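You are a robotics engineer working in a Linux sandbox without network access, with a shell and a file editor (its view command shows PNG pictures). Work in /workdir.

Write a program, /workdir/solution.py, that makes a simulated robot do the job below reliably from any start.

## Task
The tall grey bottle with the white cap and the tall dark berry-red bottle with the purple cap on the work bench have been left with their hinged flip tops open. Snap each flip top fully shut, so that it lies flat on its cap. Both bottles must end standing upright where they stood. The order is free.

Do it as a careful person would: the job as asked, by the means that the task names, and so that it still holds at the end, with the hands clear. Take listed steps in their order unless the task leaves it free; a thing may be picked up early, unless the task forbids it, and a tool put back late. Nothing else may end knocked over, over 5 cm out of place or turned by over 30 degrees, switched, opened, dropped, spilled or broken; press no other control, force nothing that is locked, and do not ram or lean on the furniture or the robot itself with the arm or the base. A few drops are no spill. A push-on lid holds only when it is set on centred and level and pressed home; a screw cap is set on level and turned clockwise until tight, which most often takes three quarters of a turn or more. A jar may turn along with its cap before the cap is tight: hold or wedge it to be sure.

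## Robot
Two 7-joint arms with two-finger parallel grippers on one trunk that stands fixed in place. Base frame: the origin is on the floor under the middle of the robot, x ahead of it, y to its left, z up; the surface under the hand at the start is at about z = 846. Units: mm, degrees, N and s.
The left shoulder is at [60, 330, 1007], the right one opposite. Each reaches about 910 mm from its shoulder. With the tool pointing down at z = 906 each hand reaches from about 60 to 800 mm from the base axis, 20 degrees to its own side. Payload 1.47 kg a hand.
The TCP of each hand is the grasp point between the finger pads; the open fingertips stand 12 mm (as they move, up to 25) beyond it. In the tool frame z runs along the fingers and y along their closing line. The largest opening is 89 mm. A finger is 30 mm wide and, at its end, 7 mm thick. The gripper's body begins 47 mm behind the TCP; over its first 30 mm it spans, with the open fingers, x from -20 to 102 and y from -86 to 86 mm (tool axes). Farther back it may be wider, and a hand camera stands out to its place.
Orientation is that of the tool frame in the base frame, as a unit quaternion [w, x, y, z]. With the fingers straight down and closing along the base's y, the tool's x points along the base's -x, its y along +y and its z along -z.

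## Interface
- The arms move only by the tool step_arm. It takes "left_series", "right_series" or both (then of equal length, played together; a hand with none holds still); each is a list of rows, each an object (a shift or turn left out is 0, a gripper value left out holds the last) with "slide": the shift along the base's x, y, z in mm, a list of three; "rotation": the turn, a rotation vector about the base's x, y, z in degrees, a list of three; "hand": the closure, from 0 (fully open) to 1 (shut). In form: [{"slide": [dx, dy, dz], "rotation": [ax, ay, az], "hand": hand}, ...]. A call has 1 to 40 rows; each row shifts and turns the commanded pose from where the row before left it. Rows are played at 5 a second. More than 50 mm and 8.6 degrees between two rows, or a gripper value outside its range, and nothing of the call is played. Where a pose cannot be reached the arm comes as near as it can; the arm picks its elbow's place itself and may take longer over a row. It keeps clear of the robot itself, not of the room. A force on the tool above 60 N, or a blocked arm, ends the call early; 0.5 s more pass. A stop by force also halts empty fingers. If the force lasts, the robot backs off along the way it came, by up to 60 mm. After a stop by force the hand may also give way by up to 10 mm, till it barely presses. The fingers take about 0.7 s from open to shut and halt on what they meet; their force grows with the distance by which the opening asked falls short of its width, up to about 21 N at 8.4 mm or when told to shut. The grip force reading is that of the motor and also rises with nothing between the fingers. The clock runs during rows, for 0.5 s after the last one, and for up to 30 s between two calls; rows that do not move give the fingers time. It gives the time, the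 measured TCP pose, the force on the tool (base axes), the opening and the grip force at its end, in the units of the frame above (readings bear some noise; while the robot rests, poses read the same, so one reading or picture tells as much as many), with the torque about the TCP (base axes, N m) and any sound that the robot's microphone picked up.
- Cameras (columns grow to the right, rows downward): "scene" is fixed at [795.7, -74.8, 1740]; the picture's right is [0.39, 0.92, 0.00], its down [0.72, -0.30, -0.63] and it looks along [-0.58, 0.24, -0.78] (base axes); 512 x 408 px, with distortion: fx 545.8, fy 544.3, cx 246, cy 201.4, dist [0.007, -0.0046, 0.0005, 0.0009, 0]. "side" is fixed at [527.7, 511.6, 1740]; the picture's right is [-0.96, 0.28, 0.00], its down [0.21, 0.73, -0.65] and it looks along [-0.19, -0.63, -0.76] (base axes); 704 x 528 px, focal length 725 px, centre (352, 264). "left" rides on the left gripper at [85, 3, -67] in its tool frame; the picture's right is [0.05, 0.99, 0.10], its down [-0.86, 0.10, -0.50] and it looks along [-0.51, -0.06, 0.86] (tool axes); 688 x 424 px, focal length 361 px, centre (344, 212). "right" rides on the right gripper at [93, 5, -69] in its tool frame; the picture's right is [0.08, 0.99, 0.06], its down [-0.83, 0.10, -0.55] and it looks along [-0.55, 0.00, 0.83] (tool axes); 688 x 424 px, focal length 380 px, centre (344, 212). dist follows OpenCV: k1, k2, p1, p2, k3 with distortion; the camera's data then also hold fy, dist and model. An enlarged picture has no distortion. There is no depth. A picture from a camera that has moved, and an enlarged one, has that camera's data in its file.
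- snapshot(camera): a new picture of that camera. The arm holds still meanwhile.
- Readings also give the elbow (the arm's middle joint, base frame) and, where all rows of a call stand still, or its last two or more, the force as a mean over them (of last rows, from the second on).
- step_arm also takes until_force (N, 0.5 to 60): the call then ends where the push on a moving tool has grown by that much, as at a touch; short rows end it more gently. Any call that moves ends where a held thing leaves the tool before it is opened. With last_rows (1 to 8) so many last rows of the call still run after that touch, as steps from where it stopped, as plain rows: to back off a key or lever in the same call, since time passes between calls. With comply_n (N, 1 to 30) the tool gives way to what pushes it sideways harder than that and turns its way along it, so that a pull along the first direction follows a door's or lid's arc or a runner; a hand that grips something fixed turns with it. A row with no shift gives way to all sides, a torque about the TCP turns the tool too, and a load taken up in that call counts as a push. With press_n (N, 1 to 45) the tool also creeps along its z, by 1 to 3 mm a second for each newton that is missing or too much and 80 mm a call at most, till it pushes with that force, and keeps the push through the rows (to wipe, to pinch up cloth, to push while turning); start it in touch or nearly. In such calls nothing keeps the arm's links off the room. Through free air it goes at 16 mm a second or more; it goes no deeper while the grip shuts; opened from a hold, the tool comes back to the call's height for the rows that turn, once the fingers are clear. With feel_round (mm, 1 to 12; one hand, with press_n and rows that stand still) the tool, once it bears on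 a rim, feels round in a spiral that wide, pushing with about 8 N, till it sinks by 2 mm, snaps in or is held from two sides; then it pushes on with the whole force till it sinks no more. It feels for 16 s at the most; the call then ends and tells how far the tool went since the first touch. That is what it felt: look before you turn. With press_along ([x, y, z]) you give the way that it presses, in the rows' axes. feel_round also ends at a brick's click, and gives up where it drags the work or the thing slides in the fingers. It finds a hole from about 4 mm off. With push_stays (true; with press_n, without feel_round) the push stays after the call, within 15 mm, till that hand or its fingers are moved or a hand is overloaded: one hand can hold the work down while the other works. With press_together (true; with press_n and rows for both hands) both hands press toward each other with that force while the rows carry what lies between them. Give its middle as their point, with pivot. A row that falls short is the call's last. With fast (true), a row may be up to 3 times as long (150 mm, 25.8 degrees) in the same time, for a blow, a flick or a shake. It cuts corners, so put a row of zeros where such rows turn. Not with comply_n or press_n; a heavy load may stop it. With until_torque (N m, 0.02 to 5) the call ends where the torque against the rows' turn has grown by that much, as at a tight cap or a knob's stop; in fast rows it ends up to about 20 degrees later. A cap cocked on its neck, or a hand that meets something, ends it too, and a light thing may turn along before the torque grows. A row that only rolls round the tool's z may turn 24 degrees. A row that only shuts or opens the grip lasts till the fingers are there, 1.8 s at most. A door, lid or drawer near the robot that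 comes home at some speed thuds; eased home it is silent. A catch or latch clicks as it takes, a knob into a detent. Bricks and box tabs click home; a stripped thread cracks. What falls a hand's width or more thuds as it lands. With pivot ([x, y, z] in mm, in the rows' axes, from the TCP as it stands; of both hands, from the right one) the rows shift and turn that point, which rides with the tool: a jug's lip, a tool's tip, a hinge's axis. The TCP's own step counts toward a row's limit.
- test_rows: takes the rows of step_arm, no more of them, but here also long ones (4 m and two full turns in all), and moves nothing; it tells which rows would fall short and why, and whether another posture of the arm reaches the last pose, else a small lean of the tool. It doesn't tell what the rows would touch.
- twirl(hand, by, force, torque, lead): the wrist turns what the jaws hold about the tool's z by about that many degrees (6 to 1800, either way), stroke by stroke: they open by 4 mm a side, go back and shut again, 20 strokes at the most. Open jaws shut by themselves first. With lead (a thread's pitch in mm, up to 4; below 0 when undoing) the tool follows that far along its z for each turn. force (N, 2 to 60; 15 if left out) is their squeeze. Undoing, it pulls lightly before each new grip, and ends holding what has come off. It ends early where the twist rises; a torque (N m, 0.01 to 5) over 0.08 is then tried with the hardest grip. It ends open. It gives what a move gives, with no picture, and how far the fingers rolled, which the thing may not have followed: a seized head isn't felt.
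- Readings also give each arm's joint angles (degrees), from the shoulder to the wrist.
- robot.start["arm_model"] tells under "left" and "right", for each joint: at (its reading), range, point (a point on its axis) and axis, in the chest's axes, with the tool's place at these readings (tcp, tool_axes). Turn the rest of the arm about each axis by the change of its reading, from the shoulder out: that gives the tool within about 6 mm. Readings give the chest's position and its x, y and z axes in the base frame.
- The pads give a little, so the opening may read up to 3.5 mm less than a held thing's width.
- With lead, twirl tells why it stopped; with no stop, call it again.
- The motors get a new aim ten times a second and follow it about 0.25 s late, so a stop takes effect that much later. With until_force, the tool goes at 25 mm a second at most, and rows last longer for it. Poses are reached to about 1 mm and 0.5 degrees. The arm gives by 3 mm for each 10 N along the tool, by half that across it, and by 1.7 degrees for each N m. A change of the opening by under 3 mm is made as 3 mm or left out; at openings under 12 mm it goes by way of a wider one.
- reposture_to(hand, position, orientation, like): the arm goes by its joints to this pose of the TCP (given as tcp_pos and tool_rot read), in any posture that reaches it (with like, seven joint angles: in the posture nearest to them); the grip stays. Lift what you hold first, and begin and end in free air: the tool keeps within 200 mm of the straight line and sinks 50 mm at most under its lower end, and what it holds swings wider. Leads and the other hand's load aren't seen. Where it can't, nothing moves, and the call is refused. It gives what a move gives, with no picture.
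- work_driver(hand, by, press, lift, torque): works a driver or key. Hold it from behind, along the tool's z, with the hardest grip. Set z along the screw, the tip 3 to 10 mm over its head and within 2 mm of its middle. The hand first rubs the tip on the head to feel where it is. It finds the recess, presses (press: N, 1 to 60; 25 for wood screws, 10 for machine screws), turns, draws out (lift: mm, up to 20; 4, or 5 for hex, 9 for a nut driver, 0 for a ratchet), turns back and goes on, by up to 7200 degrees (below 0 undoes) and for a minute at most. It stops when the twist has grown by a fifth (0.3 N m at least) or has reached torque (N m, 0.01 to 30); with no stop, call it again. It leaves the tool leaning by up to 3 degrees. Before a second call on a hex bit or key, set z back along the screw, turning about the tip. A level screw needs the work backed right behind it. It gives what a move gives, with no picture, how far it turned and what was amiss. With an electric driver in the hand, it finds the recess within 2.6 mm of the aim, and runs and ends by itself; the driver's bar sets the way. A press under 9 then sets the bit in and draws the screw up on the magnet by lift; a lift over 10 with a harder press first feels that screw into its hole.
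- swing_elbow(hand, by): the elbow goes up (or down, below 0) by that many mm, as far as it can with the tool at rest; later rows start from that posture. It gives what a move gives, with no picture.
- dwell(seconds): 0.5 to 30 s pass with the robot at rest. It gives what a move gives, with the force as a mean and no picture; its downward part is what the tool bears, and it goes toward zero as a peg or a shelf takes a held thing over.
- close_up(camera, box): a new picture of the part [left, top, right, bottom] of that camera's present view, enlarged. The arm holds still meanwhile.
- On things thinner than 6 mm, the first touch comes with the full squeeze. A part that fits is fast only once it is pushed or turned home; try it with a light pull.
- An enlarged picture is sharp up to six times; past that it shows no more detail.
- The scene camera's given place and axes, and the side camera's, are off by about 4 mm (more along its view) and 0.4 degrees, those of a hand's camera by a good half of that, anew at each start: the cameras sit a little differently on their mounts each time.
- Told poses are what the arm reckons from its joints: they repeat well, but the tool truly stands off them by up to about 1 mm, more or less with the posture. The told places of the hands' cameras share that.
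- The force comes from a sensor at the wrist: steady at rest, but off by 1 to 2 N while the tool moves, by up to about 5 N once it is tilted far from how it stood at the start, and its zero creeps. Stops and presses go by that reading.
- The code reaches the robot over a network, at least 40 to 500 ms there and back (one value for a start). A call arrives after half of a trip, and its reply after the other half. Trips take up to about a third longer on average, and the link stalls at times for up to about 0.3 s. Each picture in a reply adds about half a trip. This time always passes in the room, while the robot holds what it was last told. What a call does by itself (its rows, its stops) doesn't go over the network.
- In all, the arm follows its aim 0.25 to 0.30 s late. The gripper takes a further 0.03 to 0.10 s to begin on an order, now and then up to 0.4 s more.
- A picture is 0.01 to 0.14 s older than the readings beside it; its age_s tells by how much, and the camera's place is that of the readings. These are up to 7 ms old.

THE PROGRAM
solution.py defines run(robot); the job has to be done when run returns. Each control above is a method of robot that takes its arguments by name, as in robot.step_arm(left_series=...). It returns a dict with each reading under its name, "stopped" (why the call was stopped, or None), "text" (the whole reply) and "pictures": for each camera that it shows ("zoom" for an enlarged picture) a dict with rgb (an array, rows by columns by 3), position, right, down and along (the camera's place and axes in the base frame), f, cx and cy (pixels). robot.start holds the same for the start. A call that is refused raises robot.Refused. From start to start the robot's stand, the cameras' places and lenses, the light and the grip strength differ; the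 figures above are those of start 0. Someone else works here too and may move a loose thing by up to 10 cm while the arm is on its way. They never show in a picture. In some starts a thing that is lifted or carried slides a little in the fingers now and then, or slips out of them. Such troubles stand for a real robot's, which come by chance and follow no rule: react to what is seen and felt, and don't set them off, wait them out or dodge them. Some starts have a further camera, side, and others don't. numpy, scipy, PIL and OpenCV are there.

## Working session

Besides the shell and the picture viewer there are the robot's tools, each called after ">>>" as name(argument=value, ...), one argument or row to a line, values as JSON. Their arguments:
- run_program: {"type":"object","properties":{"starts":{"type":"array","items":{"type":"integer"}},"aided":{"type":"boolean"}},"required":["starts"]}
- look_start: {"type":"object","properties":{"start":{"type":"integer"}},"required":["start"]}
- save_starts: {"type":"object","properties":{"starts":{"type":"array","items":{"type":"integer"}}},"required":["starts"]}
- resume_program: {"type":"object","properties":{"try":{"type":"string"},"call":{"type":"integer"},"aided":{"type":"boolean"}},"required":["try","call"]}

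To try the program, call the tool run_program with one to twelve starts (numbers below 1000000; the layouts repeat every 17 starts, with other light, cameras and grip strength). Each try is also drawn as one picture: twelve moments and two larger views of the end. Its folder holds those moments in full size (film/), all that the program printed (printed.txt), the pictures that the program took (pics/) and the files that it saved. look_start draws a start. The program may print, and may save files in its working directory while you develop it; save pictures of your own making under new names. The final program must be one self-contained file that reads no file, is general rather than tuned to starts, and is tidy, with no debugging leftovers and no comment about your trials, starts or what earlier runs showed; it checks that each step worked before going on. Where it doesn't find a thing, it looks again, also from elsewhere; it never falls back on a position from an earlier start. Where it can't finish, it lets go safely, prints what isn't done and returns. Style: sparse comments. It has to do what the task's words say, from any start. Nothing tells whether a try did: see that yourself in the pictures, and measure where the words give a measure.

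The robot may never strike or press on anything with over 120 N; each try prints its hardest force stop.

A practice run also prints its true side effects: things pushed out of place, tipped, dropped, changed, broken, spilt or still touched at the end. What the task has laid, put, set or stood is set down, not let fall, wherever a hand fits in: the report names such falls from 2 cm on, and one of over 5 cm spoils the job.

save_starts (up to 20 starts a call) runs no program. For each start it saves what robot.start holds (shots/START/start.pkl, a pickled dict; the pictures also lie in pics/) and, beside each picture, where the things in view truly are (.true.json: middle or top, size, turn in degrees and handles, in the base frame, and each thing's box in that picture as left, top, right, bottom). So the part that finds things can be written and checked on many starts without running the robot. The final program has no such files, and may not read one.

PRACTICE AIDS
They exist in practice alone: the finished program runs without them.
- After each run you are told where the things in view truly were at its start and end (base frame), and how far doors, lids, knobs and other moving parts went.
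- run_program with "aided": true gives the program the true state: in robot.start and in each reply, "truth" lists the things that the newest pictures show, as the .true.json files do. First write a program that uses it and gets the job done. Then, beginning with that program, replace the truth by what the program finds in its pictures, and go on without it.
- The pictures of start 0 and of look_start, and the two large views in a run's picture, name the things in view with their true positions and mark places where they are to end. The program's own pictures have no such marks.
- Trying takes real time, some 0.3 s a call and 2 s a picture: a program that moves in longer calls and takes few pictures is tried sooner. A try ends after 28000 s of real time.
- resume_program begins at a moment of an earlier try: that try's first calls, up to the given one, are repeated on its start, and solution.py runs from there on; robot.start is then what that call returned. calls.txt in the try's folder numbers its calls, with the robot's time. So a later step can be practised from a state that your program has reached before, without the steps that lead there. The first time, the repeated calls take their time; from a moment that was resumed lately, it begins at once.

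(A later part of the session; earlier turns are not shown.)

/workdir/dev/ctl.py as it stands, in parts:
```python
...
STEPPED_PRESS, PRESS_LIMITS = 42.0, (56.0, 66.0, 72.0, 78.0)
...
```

```bash
cd /workdir; cat dev/vis.py dev/ctl.py | diff - solution.py && echo same; wc solution.py; cat solution.py
```

```text
same
  519  3001 24179 solution.py
"""Snaps shut the flip tops of the grey and the berry-red bottle.

Each bottle is found by its colours and measured by fitting its outline in close views. The shut
fingertips swing the lid down and press it home, and another look shows whether it lies flat.
"""
from collections import namedtuple

import cv2
import numpy as np
from scipy.ndimage import gaussian_filter1d, maximum_filter, uniform_filter1d
from scipy.spatial.transform import Rotation

UP = np.array([0.0, 0.0, 1.0])

BODY, CAP, LID = PARTS = (0, 1, 2)
# Parts are stacks of ovals: (height over the cap's top, half depth, half width).
CAP_RINGS = [(-18.6, 14.2, 17.8), (-0.8, 14.2, 17.8), (0.0, 13.4, 16.9)]
LID_RINGS = [(1.3, 14.0, 17.6), (8.8, 14.0, 17.6), (9.7, 13.1, 16.7)]
HINGE = np.array([-14.5, 0.0, 0.8])
BODY_RINGS = {
    "grey": [(-229, 15.2, 24.7), (-225, 16.4, 26.4), (-171, 18.1, 29.9),
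             (-80, 18.6, 30.0), (-34.4, 14.7, 24.0), (-18, 10.8, 17.2)],
    "berry-red": [(-224.6, 16.2, 27.1), (-221.5, 17.7, 28.3), (-167, 20.1, 32.5),
                  (-78, 20.5, 32.7), (-34.1, 16.1, 26.2), (-18.5, 11.1, 16.7)],
}
TOP_HEIGHTS = (1060.0, 1075.0, 1090.0)

# Lid angles. A lid that only rests on its catch stands about 7 degrees open.
FLAT, FLAT_AFTER_CLICK = 3.0, 5.0

# x, y, z: the cap's top; heading: the way from the hinge to the lid's tab; lid: how far it is open.
Bottle = namedtuple("Bottle", "x y z heading lid scale lid_scale", defaults=(0.0, 1.0, 1.0))
# How far a hand camera may sit off its told place: shift and turn in its own axes.
MOUNT_SLACK = np.array([1.5, 1.5, 2.5, 0.15, 0.15, 0.15])
AS_TOLD = np.zeros(6)


def level(angle):
    return np.array([np.cos(np.radians(angle)), np.sin(np.radians(angle)), 0.0])


def turn(axis, angle):
    return Rotation.from_rotvec(np.radians(angle) * np.asarray(axis, float))


def ramp(value, zero, one):
    return np.clip((value - zero) / (one - zero), 0.0, 1.0)


def sample(image, pixels):
    grid = np.asarray(pixels, np.float32)
    return cv2.remap(image, grid, None, cv2.INTER_LINEAR, borderMode=cv2.BORDER_REPLICATE)


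class View:
    """A picture with its pinhole camera."""

    def __init__(self, picture):
        self.position = np.array(picture["position"], float)
        self.axes = np.array([picture[k] for k in ("right", "down", "along")], float)
        self.f = picture["f"]
        self.centre = np.array([picture["cx"], picture["cy"]])
        rgb = picture["rgb"]
        if picture.get("dist") is not None:
            ideal = np.array([[self.f, 0, self.centre[0]], [0, self.f, self.centre[1]], [0, 0, 1]])
            real = ideal.copy()
            real[1, 1] = picture.get("fy", self.f)
            rgb = cv2.undistort(rgb, real, np.array(picture["dist"], float), None, ideal)
        self.rgb = cv2.GaussianBlur(rgb.astype(np.float32) / 255, (0, 0), 0.7)
        self.lab = cv2.cvtColor(self.rgb, cv2.COLOR_RGB2Lab)
        self.tint = np.dstack([self.lab[..., 0], self.lab[..., 1:] * 80 / (self.lab[..., :1] + 20)])

    def project(self, points, mount=AS_TOLD):
        local = (points - self.position) @ self.axes.T - mount[:3]
        local = local + np.cross(local, np.radians(mount[3:]))
        return self.centre + self.f * local[..., :2] / np.maximum(local[..., 2:], 1.0)

    def shows(self, pixels, margin=3):
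        return np.all((pixels > margin) & (pixels < np.array(self.rgb.shape[1::-1]) - margin), axis=-1)

    def likeness(self, name):
        r, g, b = np.moveaxis(np.log(cv2.GaussianBlur(self.rgb, (0, 0), 1.0) + 0.03), -1, 0)
        if name == "berry-red":
            body = ramp(r - g, 0.5, 0.9) * ramp(b - g, 0.0, 0.25) * ramp(r - b, 0.1, 0.35)
            return body, ramp(b - g, 0.2, 0.4) * ramp(b - r, -0.05, 0.1)
        neutral = ramp(np.abs(b - (r + g) / 2), 0.25, 0.12) * ramp(np.abs(r - g), 0.3, 0.18)
        light = g - np.percentile(g, 98)
        slope = np.hypot(*np.gradient(g))
        body = neutral * ramp(light, -1.6, -1.2) * ramp(light, -0.05, -0.2) * ramp(slope, 0.06, 0.02)
        return body, neutral * ramp(light, -0.6, -0.25)


def candidates(views, name, count=3):
    """Places where an upright column has the bottle's colours in all views, best first."""
    xs, ys = np.arange(340.0, 760.0, 6.0), np.arange(-420.0, 420.0, 6.0)
    tops = np.stack(np.meshgrid(xs, ys, TOP_HEIGHTS, indexing="ij"), -1)
    shape, tops = tops.shape[:3], tops.reshape(-1, 1, 3)
    column = tops + np.outer(np.linspace(-210, -45, 9), UP)
    score = np.zeros(len(tops))
    for view in views:
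        body, cap = view.likeness(name)
        across = np.cross(tops - view.position, UP)
        across *= 42 / (np.linalg.norm(across, axis=-1, keepdims=True) + 1e-6)

        def seen(image, points):
            pixels = view.project(points)
            return sample(image, pixels) * view.shows(pixels)

        beside = (seen(body, column + across) + seen(body, column - across)) / 2
        inside = np.mean([seen(body, column + k * across) for k in (-0.25, 0.0, 0.25)], axis=0)
        match = np.mean(inside * (1 - beside), axis=1)
        score += match * (1 + 0.5 * seen(cap, tops - 10 * UP)[:, 0]) / len(views)
    peaks = np.flatnonzero(score == maximum_filter(score.reshape(shape), 11).ravel())
    peaks = peaks[np.argsort(-score[peaks])][:count]
    return [(tops[k, 0], score[k]) for k in peaks if score[k] > 0.2]


def place(bottle, points, part=CAP):
    """Model points in the base frame."""
    if part == LID:
        points = HINGE + turn((0, 1, 0), -bottle.lid).apply((points - HINGE) * (1, 1, bottle.lid_scale))
    return np.array(bottle[:3]) + bottle.scale * turn(UP, bottle.heading).apply(points)


def solid(rings, roundness=1.0):
    t = np.linspace(0, 2 * np.pi, 40, endpoint=False)
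    x, y = (np.sign(c) * np.abs(c) ** roundness for c in (np.cos(t), np.sin(t)))
    return np.vstack([np.c_[depth * x, width * y, np.full_like(t, z)] for z, depth, width in rings])


MODELS = {name: (solid(body, 0.8), solid(CAP_RINGS), solid(LID_RINGS)) for name, body in BODY_RINGS.items()}


def outline(view, name, bottle, mount, parts):
    """For each part: model points on its unhidden outline, their pixels and their outward normals."""
    hulls = []
    for part, points in enumerate(MODELS[name]):
        pixels = view.project(place(bottle, points, part), mount)
        order = cv2.convexHull(pixels.astype(np.float32), returnPoints=False)[:, 0]
        order = np.append(order, order[0])
        sides = np.diff(pixels[order], axis=0)
        lengths = np.linalg.norm(sides, axis=1) + 1e-9
        hulls.append((points[order], pixels[order], lengths, sides[:, ::-1] * (1, -1) / lengths[:, None]))
    for part in parts:
        points, pixels, lengths, normals = hulls[part]
        run = np.append(0, np.cumsum(lengths))
        at = np.interp(np.linspace(0, run[-1], (70, 40, 40)[part], endpoint=False), run, np.arange(len(run)))
        k, rest = at.astype(int), (at % 1)[:, None]
        spots = pixels[k] + rest * (pixels[k + 1] - pixels[k])
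        free = view.shows(spots)
        for other in {CAP, LID} - {part}:
            _, corners, _, outward = hulls[other]
            free &= np.max(spots @ outward.T - np.sum(corners[:-1] * outward, axis=1), axis=1) > 2
        if free.any():
            yield part, (points[k] + rest * (points[k + 1] - points[k]))[free], spots[free], normals[k][free]


def resembles(tints, colour):
    """From 0 to 1; shade and gloss change lightness and saturation far more than hue."""
    saturation, hue = np.hypot(*colour[1:]), np.arctan2(colour[2], colour[1])
    light, a, b = np.moveaxis(tints - colour, -1, 0)
    deeper, other = a * np.cos(hue) + b * np.sin(hue), b * np.cos(hue) - a * np.sin(hue)
    distance = (light / 35) ** 2 + (deeper / (7 + 0.6 * saturation)) ** 2 + (other / (7 + 0.3 * saturation)) ** 2
    return np.exp(-0.5 * distance)


def find_edges(view, name, bottle, mount, parts, reach):
    """Seeks, within reach pixels across the outline, where each part's own colour ends."""
    steps = np.arange(-reach - 6, reach + 6.1, 0.5)
    for part, points, spots, normals in outline(view, name, bottle, mount, parts):
        heights = np.linspace(-85, -45, 9) if part == BODY else np.linspace(-24, -6, 9)
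        axis = view.project(place(bottle, np.outer(heights, UP)), mount)
        colour = np.median(sample(view.tint, axis[None])[0], axis=0)
        across = spots[:, None] + steps[:, None] * normals[:, None]
        own = np.roll(uniform_filter1d(resembles(sample(view.tint, across), colour), 7, axis=1), 7, axis=1)
        edge = np.linalg.norm(gaussian_filter1d(sample(view.lab, across), 1.2, axis=1, order=1), axis=-1) * 2
        edge = edge / (edge + 4)
        peak = edge == maximum_filter(edge, (1, 5))
        score = (peak * edge * own * np.exp(-0.5 * (steps / reach) ** 2))[:, 12:-12]
        best = score.argmax(axis=1)
        rows = np.arange(len(best))
        a, b, c = (edge[rows, best + 12 + d] for d in (-1, 0, 1))
        offset = steps[best + 12] + 0.5 * np.clip((c - a) / (4 * b - 2 * a - 2 * c + 1e-9), -0.5, 0.5)
        yield part, points, spots + offset[:, None] * normals, normals, score[rows, best]


def misfit(found, state):
    bottle, mount = Bottle(*state[:-6]), state[-6:]
    return np.concatenate([np.sum((view.project(place(bottle, points, part), mount) - goal) * normals, axis=1)
                           for view, part, points, goal, normals, _ in found])


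def refine(views, name, bottle, reaches, parts=PARTS, mount=None):
    """Draws the model's outline onto the edges. A given mount error is refined with it."""
    state = np.concatenate([bottle, AS_TOLD if mount is None else mount])
    slack = np.concatenate([[100] * 5, [0.01, 0.05], [] if mount is None else MOUNT_SLACK])
    free = np.eye(len(state))[:len(slack)]
    for reach in reaches:
        found = [(view, *edges) for view in views
                 for edges in find_edges(view, name, Bottle(*state[:-6]), state[-6:], parts, reach)]
        if not found:
            break
        error = misfit(found, state)
        slope = np.stack([(misfit(found, state + 1e-3 * way) - error) / 1e-3 for way in free], axis=1)
        trust = np.concatenate([edges[-1] for edges in found])
        pull = free @ (np.concatenate([Bottle(*state[:5]), AS_TOLD]) - state) / slack ** 2
        step = np.zeros(len(slack))
        for tolerance in (reach, reach / 2, reach / 4, reach / 4):
            weighted = slope.T * trust / (1 + ((error + slope @ step) / tolerance) ** 2) ** 2
            step = np.linalg.solve(weighted @ slope + np.diag(slack ** -2), pull - weighted @ error)
        state += step @ free
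    return Bottle(*state[:-6]), state[-6:]


def agreement(view, name, bottle, mount, parts=PARTS, reach=2):
    """The share of the outline that lies on an edge."""
    hits = [ramp(score, 0.05, 0.3) for *_, score in find_edges(view, name, bottle, mount, parts, reach)]
    return float(np.concatenate(hits).mean()) if hits else 0.0


def still_there(view, name, bottle, mount):
    play = (0, -1, 1, -2, 2)
    nearby = [bottle._replace(x=bottle.x + dx, y=bottle.y + dy) for dx in play for dy in play]
    return any(agreement(view, name, shifted, mount, [CAP, LID]) > 0.63 for shifted in nearby)


def fit_body(views, name, top):
    """The bottle near a candidate place, with its heading known up to a half turn, and each view's agreement."""
    fits = []
    for heading in (-60, 0, 60):
        bottle, mount = refine(views, name, Bottle(*top, heading), (10, 8, 6), [BODY])
        bottle, mount = refine(views, name, bottle, (8, 5, 4), [BODY, CAP])
        fits.append((bottle, [agreement(view, name, bottle, mount, [BODY, CAP], 4) for view in views]))
    return max(fits, key=lambda fit: sum(fit[1]))


def fit_lid(views, name, rough):
    """The whole bottle and the mount error, from close views by one camera."""
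    bottle, mount = refine(views, name, rough._replace(lid=0), (40, 32, 24, 16, 12, 8, 6), [BODY])
    bottle, mount = refine(views, name, bottle, (8, 6, 4), [BODY, CAP], mount)

    def support(bottle, mount, reach=2):
        return sum(agreement(view, name, bottle, mount, [LID], reach) for view in views)

    hinge_known = rough.lid > FLAT
    guesses = [bottle._replace(heading=bottle.heading + flip, lid=lid)
               for flip in ((0,) if hinge_known else (0, 180)) for lid in range(0, 130, 10)]
    guesses.sort(key=lambda guess: -support(guess, mount, 4))
    fits = [refine(views, name, guess, (6, 4, 3, 3), mount=mount) for guess in guesses[:4]]
    return max(fits, key=lambda fit: (fit[0].lid > -FLAT, support(*fit)))


SIDES = {"left": 1, "right": -1}
SHOULDER = np.array([60.0, 330.0, 1007.0])
WRIST_BACK, WRIST_ASIDE, WRIST_REACH = 247.0, 76.0, 640.0
FINGERS_DOWN = Rotation.from_quat([0, 1, 0, 0])
TIP_LENGTH, TIP_HALF_THICKNESS = 25.0, 6.0
OPEN, SHUT = 0.0, 1.0
ROWS_A_CALL, ROWS_A_SECOND, ROW_ANGLE = 40, 5, 8.0
ARM_STIFFNESS = 1.25
STEPPED_PRESS, PRESS_LIMITS = 42.0, (56.0, 66.0, 72.0, 78.0)
ATTEMPTS = 6

# Survey poses: TCP x, y to the hand's own side, z, and lean.
SURVEYS = [(400, 150, 1290, 15), (370, 260, 1270, 20), (430, 120, 1260, 30), (350, 200, 1300, 0)]
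# Close views: yaw off the line from the shoulder, TCP behind and over the cap, and lean.
CLOSE_VIEWS = [(50, 70, 90, 45), (90, 70, 65, 20), (135, 40, 65, 5)]
# The fingertips' way over the lid, ahead of and over the cap's middle. It follows the
# arc of the lid's top edge: a level push would tip the bottle sooner than turn the hinge.
ROLL_PATH = [(-36, 33.0), (-9, 27.4), (-4, 26.0), (0, 24.2), (3, 22.0), (6, 18.5)]
ROLL_LEAN = 15.0
RESTING_HEIGHT = 12.5


class Setback(Exception):
    """A step did not work; the bottle has to be looked at again."""


def lean_towards(heading, angle):
    return angle * np.cross(level(heading), UP)


def make_pose(position, yaw=0.0, lean=(0.0, 0.0)):
    """A pose is the TCP, a yaw that counts whole turns, and a level rotation vector."""
    return np.array([*position, yaw, *lean[:2]], float)


def attitude(pose):
    return turn((*pose[4:], 0), 1) * turn(UP, pose[3]) * FINGERS_DOWN


class Arm:
    def __init__(self, robot, hand):
        self.robot, self.hand, self.side = robot, hand, SIDES[hand]
        self.shoulder = SHOULDER * (1, self.side, 1)
        self.reading = robot.start
        self.aim = self.measured()
        self.heard_click = False

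    @property
    def force(self):
        return np.array(self.reading[f"{self.hand}_force"], float)

    def bearing(self, point):
        return np.degrees(np.arctan2(point[1] - self.shoulder[1], point[0] - self.shoulder[0]))

    def measured(self):
        position = self.reading[f"{self.hand}_tcp_pos"]
        tool = Rotation.from_quat(np.roll(self.reading[f"{self.hand}_tool_rot"], -1))
        x, y, z = tool.apply(UP)
        lean = lean_towards(np.degrees(np.arctan2(y, x)), np.degrees(np.arctan2(np.hypot(x, y), -z)))
        yaw = (turn(lean, -1) * tool * FINGERS_DOWN.inv()).as_rotvec(degrees=True)[2]
        wound = self.bearing(position) + self.side * (self.reading[f"{self.hand}_joint angles"][6] + 180)
        return make_pose(position, yaw + 360 * round((wound - yaw) / 360), lean)

    def reaches(self, pose):
        along = attitude(pose).apply(UP)
        span = pose[:3] - WRIST_BACK * along - self.shoulder
        return np.hypot(span @ along, np.linalg.norm(np.cross(span, along)) - WRIST_ASIDE) < WRIST_REACH

    def rows(self, poses, speed):
        rows, last = [], self.aim
        for pose in poses:
            change = pose - last
            angle = abs(change[3]) + np.hypot(*change[4:])
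            count = int(max(np.linalg.norm(change[:3]) * ROWS_A_SECOND / speed, angle / ROW_ANGLE)) + 1
            for here in np.linspace(last, pose, count + 1)[1:]:
                rotation = (attitude(here) * attitude(last).inv()).as_rotvec(degrees=True)
                rows.append({"slide": (here - last)[:3].tolist(), "rotation": rotation.tolist()})
                last = here
        return rows

    def move(self, *poses, speed=180.0, grip=None, **options):
        """Goes through the poses at speed mm/s; false if it was stopped or fell short."""
        rows = self.rows(poses, speed)
        if grip is not None:
            rows[0]["hand"] = grip
        for first in range(0, len(rows), ROWS_A_CALL):
            series = {f"{self.hand}_series": rows[first:first + ROWS_A_CALL]}
            self.reading = self.robot.step_arm(**series, **options)
            self.heard_click |= "click" in str(self.reading.get("heard"))
            if self.reading["stopped"] or f"{self.hand} hand out of reach" in self.reading["text"]:
                self.aim = self.measured()
                return False
        self.aim = poses[-1]
        return True

    def rise_to(self, height, speed=60.0):
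        """Lifts the hand, drawing it in where the arm is too short to go straight up."""
        pose = self.aim.copy()
        if pose[2] < height:
            pose[2] = height
            while not self.reaches(pose):
                pose[:3] -= 5 * level(self.bearing(pose))
            self.move(pose, speed=speed)

    def park(self):
        self.move(make_pose((320, self.side * 340, 1240), self.side * 30), grip=OPEN)

    def look(self):
        return View(self.robot.snapshot(camera=self.hand)["pictures"][self.hand])


class Touch:
    """How one arm's shut fingertips meet one lid."""

    def __init__(self, arm, bottle, skew, roll):
        self.arm, self.bottle = arm, bottle
        self.heading = bottle.heading + skew
        bearing = arm.bearing(bottle)
        self.yaw = bearing + arm.side * ((arm.side * (self.heading - bearing) - 15) % 180 + 15)
        self.roll = lean_towards(self.yaw + 90, roll)
        self.tip = np.array([0, -np.sign(roll) * TIP_HALF_THICKNESS, TIP_LENGTH])

    def pose(self, ahead, over, lean=0.0):
        pose = make_pose(place(self.bottle, np.array([ahead, 0.0, over])), self.yaw,
                         self.roll + lean_towards(self.heading, lean))
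        pose[:3] -= attitude(pose).apply(self.tip)
        return pose

    def hover(self):
        return self.pose(ROLL_PATH[0][0], 48, ROLL_LEAN)

    def poised(self):
        return self.pose(8, 26)

    def pressing(self, over):
        return self.pose(8, over) + make_pose(8 * level(self.heading))

    @classmethod
    def plan(cls, arm, bottle):
        """The most upright tool that reaches; a far bottle takes a sideways lean."""
        for roll in range(0, 31, 5):
            for skew in (0, 15, -15, 30, -30, 45, -45):
                for way in (1, -1):
                    touch = cls(arm, bottle, skew, way * roll)
                    if all(map(arm.reaches, (touch.hover(), touch.poised(), touch.pressing(20)))):
                        return touch
        raise Setback("it stands out of reach")


def locate(robot, arms, name, attempt):
    """Finds the bottle on the bench, from one survey pose after another."""
    for x, y, z, lean in np.roll(SURVEYS, -attempt, axis=0):
        for arm in arms:
            position = (x, arm.side * y, z)
            yaw = arm.bearing(position) + arm.side * 20
            arm.move(make_pose(position, yaw, lean_towards(-arm.side * 15, lean)), grip=OPEN)
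        near = [arm.look() for arm in arms]
        far = [View(robot.snapshot(camera=camera)["pictures"][camera])
               for camera in ("scene", "side") if camera in robot.start["pictures"]]
        found = []
        for top, colour_match in candidates(near + far, name):
            bottle, shares = fit_body(near, name, top)
            if max(shares) > 0.7 and np.linalg.norm(bottle[:3] - top) < 45:
                found.append((colour_match + sum(shares), bottle))
        if found:
            return max(found)[1]
    raise Setback("it was not found standing on the bench")


def inspect(arm, name, rough, attempt):
    """Measures the bottle and its lid from three sides."""
    views = []
    bearing = arm.bearing(rough)
    for off, behind, over, lean in CLOSE_VIEWS:
        yaw = bearing + arm.side * (off + (0, 10, -10)[attempt % 3])
        pose = make_pose(rough[:3] - behind * level(yaw) + over * UP, yaw, lean_towards(yaw, lean))
        while not arm.reaches(pose):
            pose += make_pose(-4 * level(bearing), 0, lean_towards(bearing, 1))
        arm.move(pose, grip=OPEN)
        views.append(arm.look())
    bottle, mount = fit_lid(views, name, rough)
    shares = [agreement(view, name, bottle, mount) for view in views]
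    if min(shares) < 0.45 or np.mean(shares) < 0.7:
        raise Setback("the close views disagree")
    return bottle, mount


def approach(touch, name, mount):
    """Hovers behind the lid and makes sure that the bottle is still there."""
    arm = touch.arm
    if not arm.move(touch.hover(), speed=100) or not arm.move(arm.aim, grip=SHUT):
        raise Setback("the hand did not get over the lid")
    if not still_there(arm.look(), name, touch.bottle, mount):
        raise Setback("it is no longer where it was measured")


def roll_down(touch):
    """Swings the lid down until it rests on its catch."""
    arm = touch.arm
    path = [touch.pose(ahead, over, ROLL_LEAN) for ahead, over in ROLL_PATH]
    lifted = touch.pose(ROLL_PATH[-1][0], 26, ROLL_LEAN)
    if not (arm.move(path[0], speed=25, until_force=8) and arm.move(*path, speed=6, until_force=12)
            and arm.move(lifted, touch.poised(), speed=10)):
        raise Setback("the lid did not swing freely")
    resting = touch.pressing(RESTING_HEIGHT)
    arm.move(resting, touch.pressing(0), speed=5, until_force=4)
    if not arm.reading["stopped"] or abs(arm.measured()[2] - resting[2]) > 6.5:
        raise Setback("the lid was not felt on its catch")


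def press_home(touch, limit):
    """Presses on the lid's front edge, harder step by step until it clicks or the force is at its limit."""
    arm = touch.arm
    contact = touch.pressing(RESTING_HEIGHT)
    contact[2] = arm.measured()[2]
    down = make_pose(-UP)
    arm.move(arm.aim - 4 * down, contact - 4 * down, speed=10)
    zero, depth = arm.force, 3.0
    while arm.move(contact + depth * down, speed=10) and not arm.heard_click:
        push = arm.force - zero
        if contact[2] - arm.measured()[2] > 6 or np.hypot(*push[:2]) > 10:
            break
        stiffness = max(push[2] / depth, ARM_STIFFNESS)
        if depth * stiffness > STEPPED_PRESS:
            # In one stroke, since the arm gives up a slow push before the stiffest catches yield.
            arm.move(contact + (depth + (limit - max(push[2], 0.9 * depth)) / stiffness) * down)
            break
        depth += 5 / stiffness
    arm.move(contact - 5 * down, speed=20)


def shut_flip_top(robot, arms, name):
    """Returns None once the lid is seen lying flat, or else what stood in the way."""
    bottle, trouble, clicked, presses = None, None, False, 0
    for attempt in range(ATTEMPTS + 1):
        try:
            bottle = bottle or locate(robot, arms, name, attempt)
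            arm, idle = sorted(arms, key=lambda arm: np.linalg.norm(arm.shoulder - bottle[:3]))
            idle.park()
            bottle, mount = inspect(arm, name, bottle, attempt)
            if abs(bottle.lid) < (FLAT_AFTER_CLICK if clicked else FLAT):
                return None
            trouble = f"its lid is still open by {bottle.lid:.0f} degrees"
            if attempt == ATTEMPTS or presses == len(PRESS_LIMITS):
                break
            touch = Touch.plan(arm, bottle)
            arm.heard_click = False
            try:
                approach(touch, name, mount)
                roll_down(touch)
                press_home(touch, PRESS_LIMITS[presses])
                presses += 1
            finally:
                arm.rise_to(bottle.z + 70)
                clicked |= arm.heard_click
        except (Setback, robot.Refused) as setback:
            bottle, trouble = None, str(setback)
    return trouble


def run(robot):
    arms = [Arm(robot, hand) for hand in SIDES]
    for name in MODELS:
        trouble = shut_flip_top(robot, arms, name)
        print(f"Not done: the {name} bottle: {trouble}." if trouble else f"The {name} bottle's flip top is shut.")
    for arm in arms:
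        arm.park()
```

```bash
cd /workdir/dev
python - <<'E'
import re
v=open('vis.py').read(); c=open('ctl.py').read()
v=v.replace("TOP_HEIGHTS = (1060.0, 1075.0, 1090.0)\n","TOP_HEIGHTS = (1060.0, 1075.0, 1090.0)  # seeds for the search; the fit gives the real height\n")
c=c.replace("ARM_STIFFNESS = 1.25\n","ARM_STIFFNESS = 1.25  # N/mm\n")
c=c.replace("STEPPED_PRESS, PRESS_LIMITS = 42.0, (56.0, 66.0, 72.0, 78.0)\n","STEPPED_PRESS, PRESS_LIMITS = 42.0, (56.0, 66.0, 72.0, 78.0)  # N\n")
open('vis.py','w').write(v); open('ctl.py','w').write(c)
E
cat vis.py ctl.py > ../solution.py; cd ..; python -c "import solution; print('ok')"; grep -n "#" solution.py; md5sum solution.py
```

```text
ok
16:# Parts are stacks of ovals: (height over the cap's top, half depth, half width).
26:TOP_HEIGHTS = (1060.0, 1075.0, 1090.0)  # seeds for the search; the fit gives the real height
28:# Lid angles. A lid that only rests on its catch stands about 7 degrees open.
31:# x, y, z: the cap's top; heading: the way from the hinge to the lid's tab; lid: how far it is open.
33:# How far a hand camera may sit off its told place: shift and turn in its own axes.
260:ARM_STIFFNESS = 1.25  # N/mm
261:STEPPED_PRESS, PRESS_LIMITS = 42.0, (56.0, 66.0, 72.0, 78.0)  # N
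264:# Survey poses: TCP x, y to the hand's own side, z, and lean.
266:# Close views: yaw off the line from the shoulder, TCP behind and over the cap, and lean.
268:# The fingertips' way over the lid, ahead of and over the cap's middle. It follows the
269:# arc of the lid's top edge: a level push would tip the bottle sooner than turn the hinge.
477:            # In one stroke, since the arm gives up a slow push before the stiffest catches yield.
cdc8f691bacda322628d7233ac544d99  solution.py
```

>>> run_program(
  starts=[200001,210005,220009,230013,240017,250021,260025,270029,280033,290037,300041,310045],
  aided=false,
)

```text
start 200001: the program ran to its end; ended at 145 s after 85 calls; force stops 0; side effects: none; picture: runs/018_start200001/film.png
truly, at the start (base frame, mm): shampoo flip top middle [492.0, 85.0, 1105.0], turned to 72.7 degrees (shut 0.0, open 150.0); conditioner flip top middle [495.0, -141.0, 1100.0], turned to 70.7 degrees (shut 0.0, open 150.0); conditioner bottle middle [509.0, -143.0, 972.0], turned 81.0 degrees; shampoo bottle middle [504.0, 93.0, 974.0], turned 126.0 degrees
truly, at the end (base frame, mm): shampoo flip top middle [504.0, 93.0, 1094.0], turned to -0.0 degrees (shut 0.0, open 150.0); conditioner flip top middle [509.0, -143.0, 1089.0], turned to -0.0 degrees (shut 0.0, open 150.0); conditioner bottle middle [509.0, -143.0, 972.0], turned 81.0 degrees; shampoo bottle middle [504.0, 93.0, 974.0], turned 126.0 degrees
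truly, parts that move: shampoo flip top turns from 0 (shut) to 150 (open) degrees: 72.7 at the start, -0 to 72.7 on the way, -0 at the end; conditioner flip top turns from 0 (shut) to 150 (open) degrees: 70.7 at the start, -0 to 70.7 on the way, -0 at the end; face steamer switch turns from -12 (shut) to 12 (open) degrees: -12 at the start, -12 to -12 on the way, -12 at the end; nail lamp start button slides from 0 (shut) to 2 (open) mm: -0 at the start, -0 to -0 on the way, -0 at the end; wax warmer dial turns from 0 (shut) to 180 (open) degrees: 0 at the start, 0 to 0 on the way, 0 at the end; roller set switch turns from -12 (shut) to 12 (open) degrees: -12 at the start, -12 to -12 on the way, -12 at the end; roller set lid turns from 0 (shut) to 105 (open) degrees: -0 at the start, -0 to -0 on the way, -0 at the end
The grey bottle's flip top is shut.
The berry-red bottle's flip top is shut.

start 210005: the program ran to its end; ended at 122 s after 72 calls; force stops 0; side effects: none; picture: runs/018_start210005/film.png
truly, at the start (base frame, mm): shampoo flip top middle [512.0, 137.0, 1103.0], turned to 56.6 degrees (shut 0.0, open 150.0); conditioner flip top middle [538.0, -97.0, 1099.0], turned to 69.7 degrees (shut 0.0, open 150.0); conditioner bottle middle [552.0, -99.0, 971.0], turned 83.0 degrees; shampoo bottle middle [521.0, 133.0, 973.0], turned 67.0 degrees
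truly, at the end (base frame, mm): shampoo flip top middle [521.0, 133.0, 1093.0], turned to -0.0 degrees (shut 0.0, open 150.0); conditioner flip top middle [551.0, -99.0, 1088.0], turned to -0.0 degrees (shut 0.0, open 150.0); shampoo bottle middle [521.0, 133.0, 973.0], turned 67.0 degrees; conditioner bottle middle [552.0, -99.0, 971.0], turned 83.0 degrees
truly, parts that move: shampoo flip top turns from 0 (shut) to 150 (open) degrees: 56.6 at the start, 0 to 56.6 on the way, -0 at the end; conditioner flip top turns from 0 (shut) to 150 (open) degrees: 69.7 at the start, -0 to 69.7 on the way, -0 at the end; face steamer switch turns from -12 (shut) to 12 (open) degrees: -12 at the start, -12 to -12 on the way, -12 at the end; nail lamp start button slides from 0 (shut) to 2 (open) mm: -0 at the start, -0 to -0 on the way, -0 at the end; wax warmer dial turns from 0 (shut) to 180 (open) degrees: 0 at the start, 0 to 0 on the way, 0 at the end; roller set switch turns from -12 (shut) to 12 (open) degrees: -12 at the start, -12 to -12 on the way, -12 at the end; roller set lid turns from 0 (shut) to 105 (open) degrees: -0 at the start, -0 to -0 on the way, -0 at the end
The grey bottle's flip top is shut.
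The berry-red bottle's flip top is shut.

start 220009: the program ran to its end; ended at 119 s after 67 calls; force stops 0; side effects: none; picture: runs/018_start220009/film.png
truly, at the start (base frame, mm): shampoo flip top middle [544.0, 159.0, 1099.0], turned to 61.1 degrees (shut 0.0, open 150.0); conditioner flip top middle [570.0, -79.0, 1094.0], turned to 65.0 degrees (shut 0.0, open 150.0); conditioner bottle middle [576.0, -68.0, 966.0], turned 152.0 degrees; shampoo bottle middle [553.0, 165.0, 968.0], turned 123.0 degrees
truly, at the end (base frame, mm): shampoo flip top middle [553.0, 165.0, 1089.0], turned to -0.0 degrees (shut 0.0, open 150.0); conditioner flip top middle [576.0, -68.0, 1084.0], turned to -0.0 degrees (shut 0.0, open 150.0); shampoo bottle middle [553.0, 165.0, 968.0], turned 123.0 degrees
truly, parts that move: shampoo flip top turns from 0 (shut) to 150 (open) degrees: 61.1 at the start, 0 to 61.1 on the way, -0 at the end; conditioner flip top turns from 0 (shut) to 150 (open) degrees: 65 at the start, -0 to 65 on the way, -0 at the end; face steamer switch turns from -12 (shut) to 12 (open) degrees: -12 at the start, -12 to -12 on the way, -12 at the end; nail lamp start button slides from 0 (shut) to 2 (open) mm: -0 at the start, -0 to -0 on the way, -0 at the end; wax warmer dial turns from 0 (shut) to 180 (open) degrees: 0 at the start, 0 to 0 on the way, 0 at the end; roller set switch turns from -12 (shut) to 12 (open) degrees: -12 at the start, -12 to -12 on the way, -12 at the end
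The grey bottle's flip top is shut.
The berry-red bottle's flip top is shut.

start 230013: the program ran to its end; ended at 123 s after 77 calls; force stops 0; side effects: none; picture: runs/018_start230013/film.png
truly, at the start (base frame, mm): shampoo flip top middle [575.0, 74.0, 1103.0], turned to 65.0 degrees (shut 0.0, open 150.0); conditioner flip top middle [566.0, -157.0, 1098.0], turned to 55.2 degrees (shut 0.0, open 150.0); shampoo bottle middle [582.0, 85.0, 973.0], turned 146.0 degrees; conditioner bottle middle [575.0, -160.0, 970.0], turned 71.0 degrees
truly, at the end (base frame, mm): shampoo flip top middle [582.0, 85.0, 1093.0], turned to -0.0 degrees (shut 0.0, open 150.0); conditioner flip top middle [575.0, -160.0, 1088.0], turned to -0.0 degrees (shut 0.0, open 150.0); conditioner bottle middle [575.0, -160.0, 970.0], turned 71.0 degrees
truly, parts that move: shampoo flip top turns from 0 (shut) to 150 (open) degrees: 65 at the start, -0 to 65 on the way, -0 at the end; conditioner flip top turns from 0 (shut) to 150 (open) degrees: 55.2 at the start, -0 to 55.2 on the way, -0 at the end; face steamer switch turns from -12 (shut) to 12 (open) degrees: -12 at the start, -12 to -12 on the way, -12 at the end; nail lamp start button slides from 0 (shut) to 2 (open) mm: -0 at the start, -0 to -0 on the way, -0 at the end; wax warmer dial turns from 0 (shut) to 180 (open) degrees: 0 at the start, 0 to 0 on the way, 0 at the end; roller set switch turns from -12 (shut) to 12 (open) degrees: -12 at the start, -12 to -12 on the way, -12 at the end; roller set lid turns from 0 (shut) to 105 (open) degrees: -0 at the start, -0 to -0 on the way, -0 at the end
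The grey bottle's flip top is shut.
The berry-red bottle's flip top is shut.

start 240017: the program ran to its end; ended at 129 s after 68 calls; force stops 0; side effects: none; picture: runs/018_start240017/film.png
truly, at the start (base frame, mm): shampoo flip top middle [492.0, 134.0, 1100.0], turned to 54.2 degrees (shut 0.0, open 150.0); conditioner flip top middle [508.0, -127.0, 1095.0], turned to 68.4 degrees (shut 0.0, open 150.0); conditioner bottle middle [516.0, -116.0, 967.0], turned 142.0 degrees; shampoo bottle middle [502.0, 135.0, 970.0], turned 96.0 degrees
truly, at the end (base frame, mm): shampoo flip top middle [502.0, 135.0, 1090.0], turned to -0.0 degrees (shut 0.0, open 150.0); conditioner flip top middle [516.0, -116.0, 1085.0], turned to -0.0 degrees (shut 0.0, open 150.0); shampoo bottle middle [502.0, 135.0, 970.0], turned 96.0 degrees; conditioner bottle middle [516.0, -116.0, 967.0], turned 142.0 degrees
truly, parts that move: shampoo flip top turns from 0 (shut) to 150 (open) degrees: 54.2 at the start, 0 to 54.2 on the way, -0 at the end; conditioner flip top turns from 0 (shut) to 150 (open) degrees: 68.4 at the start, -0 to 68.4 on the way, -0 at the end; face steamer switch turns from -12 (shut) to 12 (open) degrees: -12 at the start, -12 to -12 on the way, -12 at the end; nail lamp start button slides from 0 (shut) to 2 (open) mm: -0 at the start, -0 to -0 on the way, -0 at the end; wax warmer dial turns from 0 (shut) to 180 (open) degrees: 0 at the start, 0 to 0 on the way, 0 at the end; roller set switch turns from -12 (shut) to 12 (open) degrees: -12 at the start, -12 to -12 on the way, -12 at the end; roller set lid turns from 0 (shut) to 105 (open) degrees: -0 at the start, -0 to -0 on the way, -0 at the end
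The grey bottle's flip top is shut.
The berry-red bottle's flip top is shut.

start 250021: the program ran to its end; ended at 144 s after 84 calls; force stops 0; side effects: none; picture: runs/018_start250021/film.png
truly, at the start (base frame, mm): shampoo flip top middle [561.0, 118.0, 1089.0], turned to 76.3 degrees (shut 0.0, open 150.0); conditioner flip top middle [567.0, -118.0, 1084.0], turned to 65.0 degrees (shut 0.0, open 150.0); shampoo bottle middle [574.0, 126.0, 958.0], turned 121.0 degrees; conditioner bottle middle [579.0, -116.0, 956.0], turned 99.0 degrees
truly, at the end (base frame, mm): shampoo flip top middle [574.0, 126.0, 1079.0], turned to -0.0 degrees (shut 0.0, open 150.0); conditioner flip top middle [579.0, -116.0, 1074.0], turned to -0.0 degrees (shut 0.0, open 150.0); shampoo bottle middle [574.0, 126.0, 958.0], turned 121.0 degrees
truly, parts that move: shampoo flip top turns from 0 (shut) to 150 (open) degrees: 76.3 at the start, -0 to 76.3 on the way, -0 at the end; conditioner flip top turns from 0 (shut) to 150 (open) degrees: 65 at the start, -0 to 65 on the way, -0 at the end; face steamer switch turns from -12 (shut) to 12 (open) degrees: -12 at the start, -12 to -12 on the way, -12 at the end; nail lamp start button slides from 0 (shut) to 2 (open) mm: -0 at the start, -0 to -0 on the way, -0 at the end; wax warmer dial turns from 0 (shut) to 180 (open) degrees: 0 at the start, 0 to 0 on the way, 0 at the end; roller set lid turns from 0 (shut) to 105 (open) degrees: -0 at the start, -0 to -0 on the way, -0 at the end
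The grey bottle's flip top is shut.
The berry-red bottle's flip top is shut.

start 260025: the program ran to its end; ended at 161 s after 71 calls; force stops 0; side effects: none; picture: runs/018_start260025/film.png
truly, at the start (base frame, mm): shampoo flip top middle [544.0, 76.0, 1102.0], turned to 65.0 degrees (shut 0.0, open 150.0); conditioner flip top middle [524.0, -177.0, 1097.0], turned to 72.0 degrees (shut 0.0, open 150.0); conditioner bottle middle [536.0, -169.0, 969.0], turned 126.0 degrees
truly, at the end (base frame, mm): shampoo flip top middle [553.0, 83.0, 1092.0], turned to -0.0 degrees (shut 0.0, open 150.0); conditioner flip top middle [536.0, -169.0, 1087.0], turned to -0.0 degrees (shut 0.0, open 150.0); conditioner bottle middle [536.0, -169.0, 969.0], turned 126.0 degrees; shampoo bottle middle [553.0, 83.0, 972.0], turned 128.0 degrees
truly, parts that move: shampoo flip top turns from 0 (shut) to 150 (open) degrees: 65 at the start, 0 to 65 on the way, -0 at the end; conditioner flip top turns from 0 (shut) to 150 (open) degrees: 72 at the start, -0 to 72 on the way, -0 at the end; face steamer switch turns from -12 (shut) to 12 (open) degrees: -12 at the start, -12 to -12 on the way, -12 at the end; nail lamp start button slides from 0 (shut) to 2 (open) mm: -0 at the start, -0 to -0 on the way, -0 at the end; wax warmer dial turns from 0 (shut) to 180 (open) degrees: 0 at the start, 0 to 0 on the way, 0 at the end; roller set switch turns from -12 (shut) to 12 (open) degrees: -12 at the start, -12 to -12 on the way, -12 at the end; roller set lid turns from 0 (shut) to 105 (open) degrees: -0 at the start, -0 to -0 on the way, -0 at the end
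The grey bottle's flip top is shut.
The berry-red bottle's flip top is shut.

start 270029: the program ran to its end; ended at 129 s after 70 calls; force stops 0; side effects: none; picture: runs/018_start270029/film.png
truly, at the start (base frame, mm): shampoo flip top middle [514.0, 146.0, 1089.0], turned to 69.6 degrees (shut 0.0, open 150.0); conditioner flip top middle [531.0, -60.0, 1084.0], turned to 70.9 degrees (shut 0.0, open 150.0); conditioner bottle middle [539.0, -72.0, 956.0], turned 37.0 degrees; shampoo bottle middle [527.0, 150.0, 959.0], turned 108.0 degrees
truly, at the end (base frame, mm): shampoo flip top middle [527.0, 150.0, 1079.0], turned to -0.0 degrees (shut 0.0, open 150.0); conditioner flip top middle [539.0, -71.0, 1074.0], turned to -0.0 degrees (shut 0.0, open 150.0); shampoo bottle middle [527.0, 150.0, 959.0], turned 108.0 degrees
truly, parts that move: shampoo flip top turns from 0 (shut) to 150 (open) degrees: 69.6 at the start, -0 to 69.6 on the way, -0 at the end; conditioner flip top turns from 0 (shut) to 150 (open) degrees: 70.9 at the start, -0 to 70.9 on the way, -0 at the end; face steamer switch turns from -12 (shut) to 12 (open) degrees: -12 at the start, -12 to -12 on the way, -12 at the end; nail lamp start button slides from 0 (shut) to 2 (open) mm: -0 at the start, -0 to -0 on the way, -0 at the end; wax warmer dial turns from 0 (shut) to 180 (open) degrees: 0 at the start, 0 to 0 on the way, 0 at the end; roller set switch turns from -12 (shut) to 12 (open) degrees: -12 at the start, -12 to -12 on the way, -12 at the end; roller set lid turns from 0 (shut) to 105 (open) degrees: -0 at the start, -0 to -0 on the way, -0 at the end
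The grey bottle's flip top is shut.
The berry-red bottle's flip top is shut.

start 280033: the program ran to its end; ended at 130 s after 72 calls; force stops 0; side effects: none; picture: runs/018_start280033/film.png
truly, at the start (base frame, mm): shampoo flip top middle [563.0, 171.0, 1099.0], turned to 65.0 degrees (shut 0.0, open 150.0); conditioner flip top middle [543.0, -87.0, 1094.0], turned to 70.2 degrees (shut 0.0, open 150.0); conditioner bottle middle [554.0, -79.0, 966.0], turned 124.0 degrees; shampoo bottle middle [575.0, 172.0, 968.0], turned 91.0 degrees
truly, at the end (base frame, mm): shampoo flip top middle [575.0, 172.0, 1088.0], turned to -0.0 degrees (shut 0.0, open 150.0); conditioner flip top middle [554.0, -80.0, 1083.0], turned to -0.0 degrees (shut 0.0, open 150.0); shampoo bottle middle [575.0, 172.0, 968.0], turned 91.0 degrees
truly, parts that move: shampoo flip top turns from 0 (shut) to 150 (open) degrees: 65 at the start, 0 to 65 on the way, -0 at the end; conditioner flip top turns from 0 (shut) to 150 (open) degrees: 70.2 at the start, -0 to 70.2 on the way, -0 at the end; face steamer switch turns from -12 (shut) to 12 (open) degrees: -12 at the start, -12 to -12 on the way, -12 at the end; nail lamp start button slides from 0 (shut) to 2 (open) mm: -0 at the start, -0 to -0 on the way, -0 at the end; wax warmer dial turns from 0 (shut) to 180 (open) degrees: 0 at the start, 0 to 0 on the way, 0 at the end; roller set switch turns from -12 (shut) to 12 (open) degrees: -12 at the start, -12 to -12 on the way, -12 at the end
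The grey bottle's flip top is shut.
The berry-red bottle's flip top is shut.

start 290037: the program ran to its end; ended at 161 s after 76 calls; force stops 0; side effects: none; picture: runs/018_start290037/film.png
truly, at the start (base frame, mm): shampoo flip top middle [458.0, 206.0, 1092.0], turned to 70.1 degrees (shut 0.0, open 150.0); conditioner flip top middle [510.0, -55.0, 1087.0], turned to 75.3 degrees (shut 0.0, open 150.0); conditioner bottle middle [517.0, -42.0, 959.0], turned 155.0 degrees; shampoo bottle middle [469.0, 197.0, 961.0], turned 49.0 degrees
truly, at the end (base frame, mm): shampoo flip top middle [469.0, 197.0, 1081.0], turned to -0.0 degrees (shut 0.0, open 150.0); conditioner flip top middle [517.0, -42.0, 1076.0], turned to -0.0 degrees (shut 0.0, open 150.0); shampoo bottle middle [469.0, 197.0, 961.0], turned 49.0 degrees
truly, parts that move: shampoo flip top turns from 0 (shut) to 150 (open) degrees: 70.1 at the start, -0 to 70.1 on the way, -0 at the end; conditioner flip top turns from 0 (shut) to 150 (open) degrees: 75.3 at the start, -0 to 75.3 on the way, -0 at the end; face steamer switch turns from -12 (shut) to 12 (open) degrees: -12 at the start, -12 to -12 on the way, -12 at the end; nail lamp start button slides from 0 (shut) to 2 (open) mm: -0 at the start, -0 to -0 on the way, -0 at the end; wax warmer dial turns from 0 (shut) to 180 (open) degrees: 0 at the start, 0 to 0 on the way, 0 at the end; roller set switch turns from -12 (shut) to 12 (open) degrees: -12 at the start, -12 to -12 on the way, -12 at the end; roller set lid turns from 0 (shut) to 105 (open) degrees: -0 at the start, -0 to -0 on the way, -0 at the end
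The grey bottle's flip top is shut.
The berry-red bottle's flip top is shut.

start 300041: the program ran to its end; ended at 140 s after 72 calls; force stops 0; side effects: none; picture: runs/018_start300041/film.png
truly, at the start (base frame, mm): shampoo flip top middle [517.0, 165.0, 1094.0], turned to 59.4 degrees (shut 0.0, open 150.0); conditioner flip top middle [558.0, -70.0, 1089.0], turned to 65.0 degrees (shut 0.0, open 150.0); conditioner bottle middle [567.0, -62.0, 961.0], turned 133.0 degrees; shampoo bottle middle [528.0, 168.0, 964.0], turned 107.0 degrees
truly, at the end (base frame, mm): shampoo flip top middle [528.0, 168.0, 1084.0], turned to -0.0 degrees (shut 0.0, open 150.0); conditioner flip top middle [567.0, -62.0, 1079.0], turned to -0.0 degrees (shut 0.0, open 150.0); shampoo bottle middle [528.0, 168.0, 964.0], turned 107.0 degrees
truly, parts that move: shampoo flip top turns from 0 (shut) to 150 (open) degrees: 59.4 at the start, -0 to 59.4 on the way, -0 at the end; conditioner flip top turns from 0 (shut) to 150 (open) degrees: 65 at the start, -0 to 65 on the way, -0 at the end; face steamer switch turns from -12 (shut) to 12 (open) degrees: -12 at the start, -12 to -12 on the way, -12 at the end; nail lamp start button slides from 0 (shut) to 2 (open) mm: -0 at the start, -0 to -0 on the way, -0 at the end; wax warmer dial turns from 0 (shut) to 180 (open) degrees: 0 at the start, 0 to 0 on the way, 0 at the end; roller set switch turns from -12 (shut) to 12 (open) degrees: -12 at the start, -12 to -12 on the way, -12 at the end; roller set lid turns from 0 (shut) to 105 (open) degrees: -0 at the start, -0 to -0 on the way, -0 at the end
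The grey bottle's flip top is shut.
The berry-red bottle's flip top is shut.

start 310045: the program ran to its end; ended at 152 s after 77 calls; force stops 0; side effects: none; picture: runs/018_start310045/film.png
truly, at the start (base frame, mm): shampoo flip top middle [558.0, 174.0, 1097.0], turned to 53.3 degrees (shut 0.0, open 150.0); conditioner flip top middle [548.0, -90.0, 1093.0], turned to 65.0 degrees (shut 0.0, open 150.0); conditioner bottle middle [554.0, -79.0, 965.0], turned 150.0 degrees; shampoo bottle middle [567.0, 178.0, 967.0], turned 112.0 degrees
truly, at the end (base frame, mm): shampoo flip top middle [567.0, 178.0, 1087.0], turned to -0.0 degrees (shut 0.0, open 150.0); conditioner flip top middle [554.0, -79.0, 1082.0], turned to -0.0 degrees (shut 0.0, open 150.0); shampoo bottle middle [567.0, 178.0, 967.0], turned 112.0 degrees
truly, parts that move: shampoo flip top turns from 0 (shut) to 150 (open) degrees: 53.3 at the start, -0 to 53.3 on the way, -0 at the end; conditioner flip top turns from 0 (shut) to 150 (open) degrees: 65 at the start, -0 to 65 on the way, -0 at the end; face steamer switch turns from -12 (shut) to 12 (open) degrees: -12 at the start, -12 to -12 on the way, -12 at the end; nail lamp start button slides from 0 (shut) to 2 (open) mm: -0 at the start, -0 to -0 on the way, -0 at the end; wax warmer dial turns from 0 (shut) to 180 (open) degrees: 0 at the start, 0 to 0 on the way, 0 at the end; roller set lid turns from 0 (shut) to 105 (open) degrees: -0 at the start, -0 to -0 on the way, -0 at the end; roller set switch turns from -12 (shut) to 12 (open) degrees: -12 at the start, -12 to -12 on the way, -12 at the end
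The grey bottle's flip top is shut.
The berry-red bottle's flip top is shut.
```

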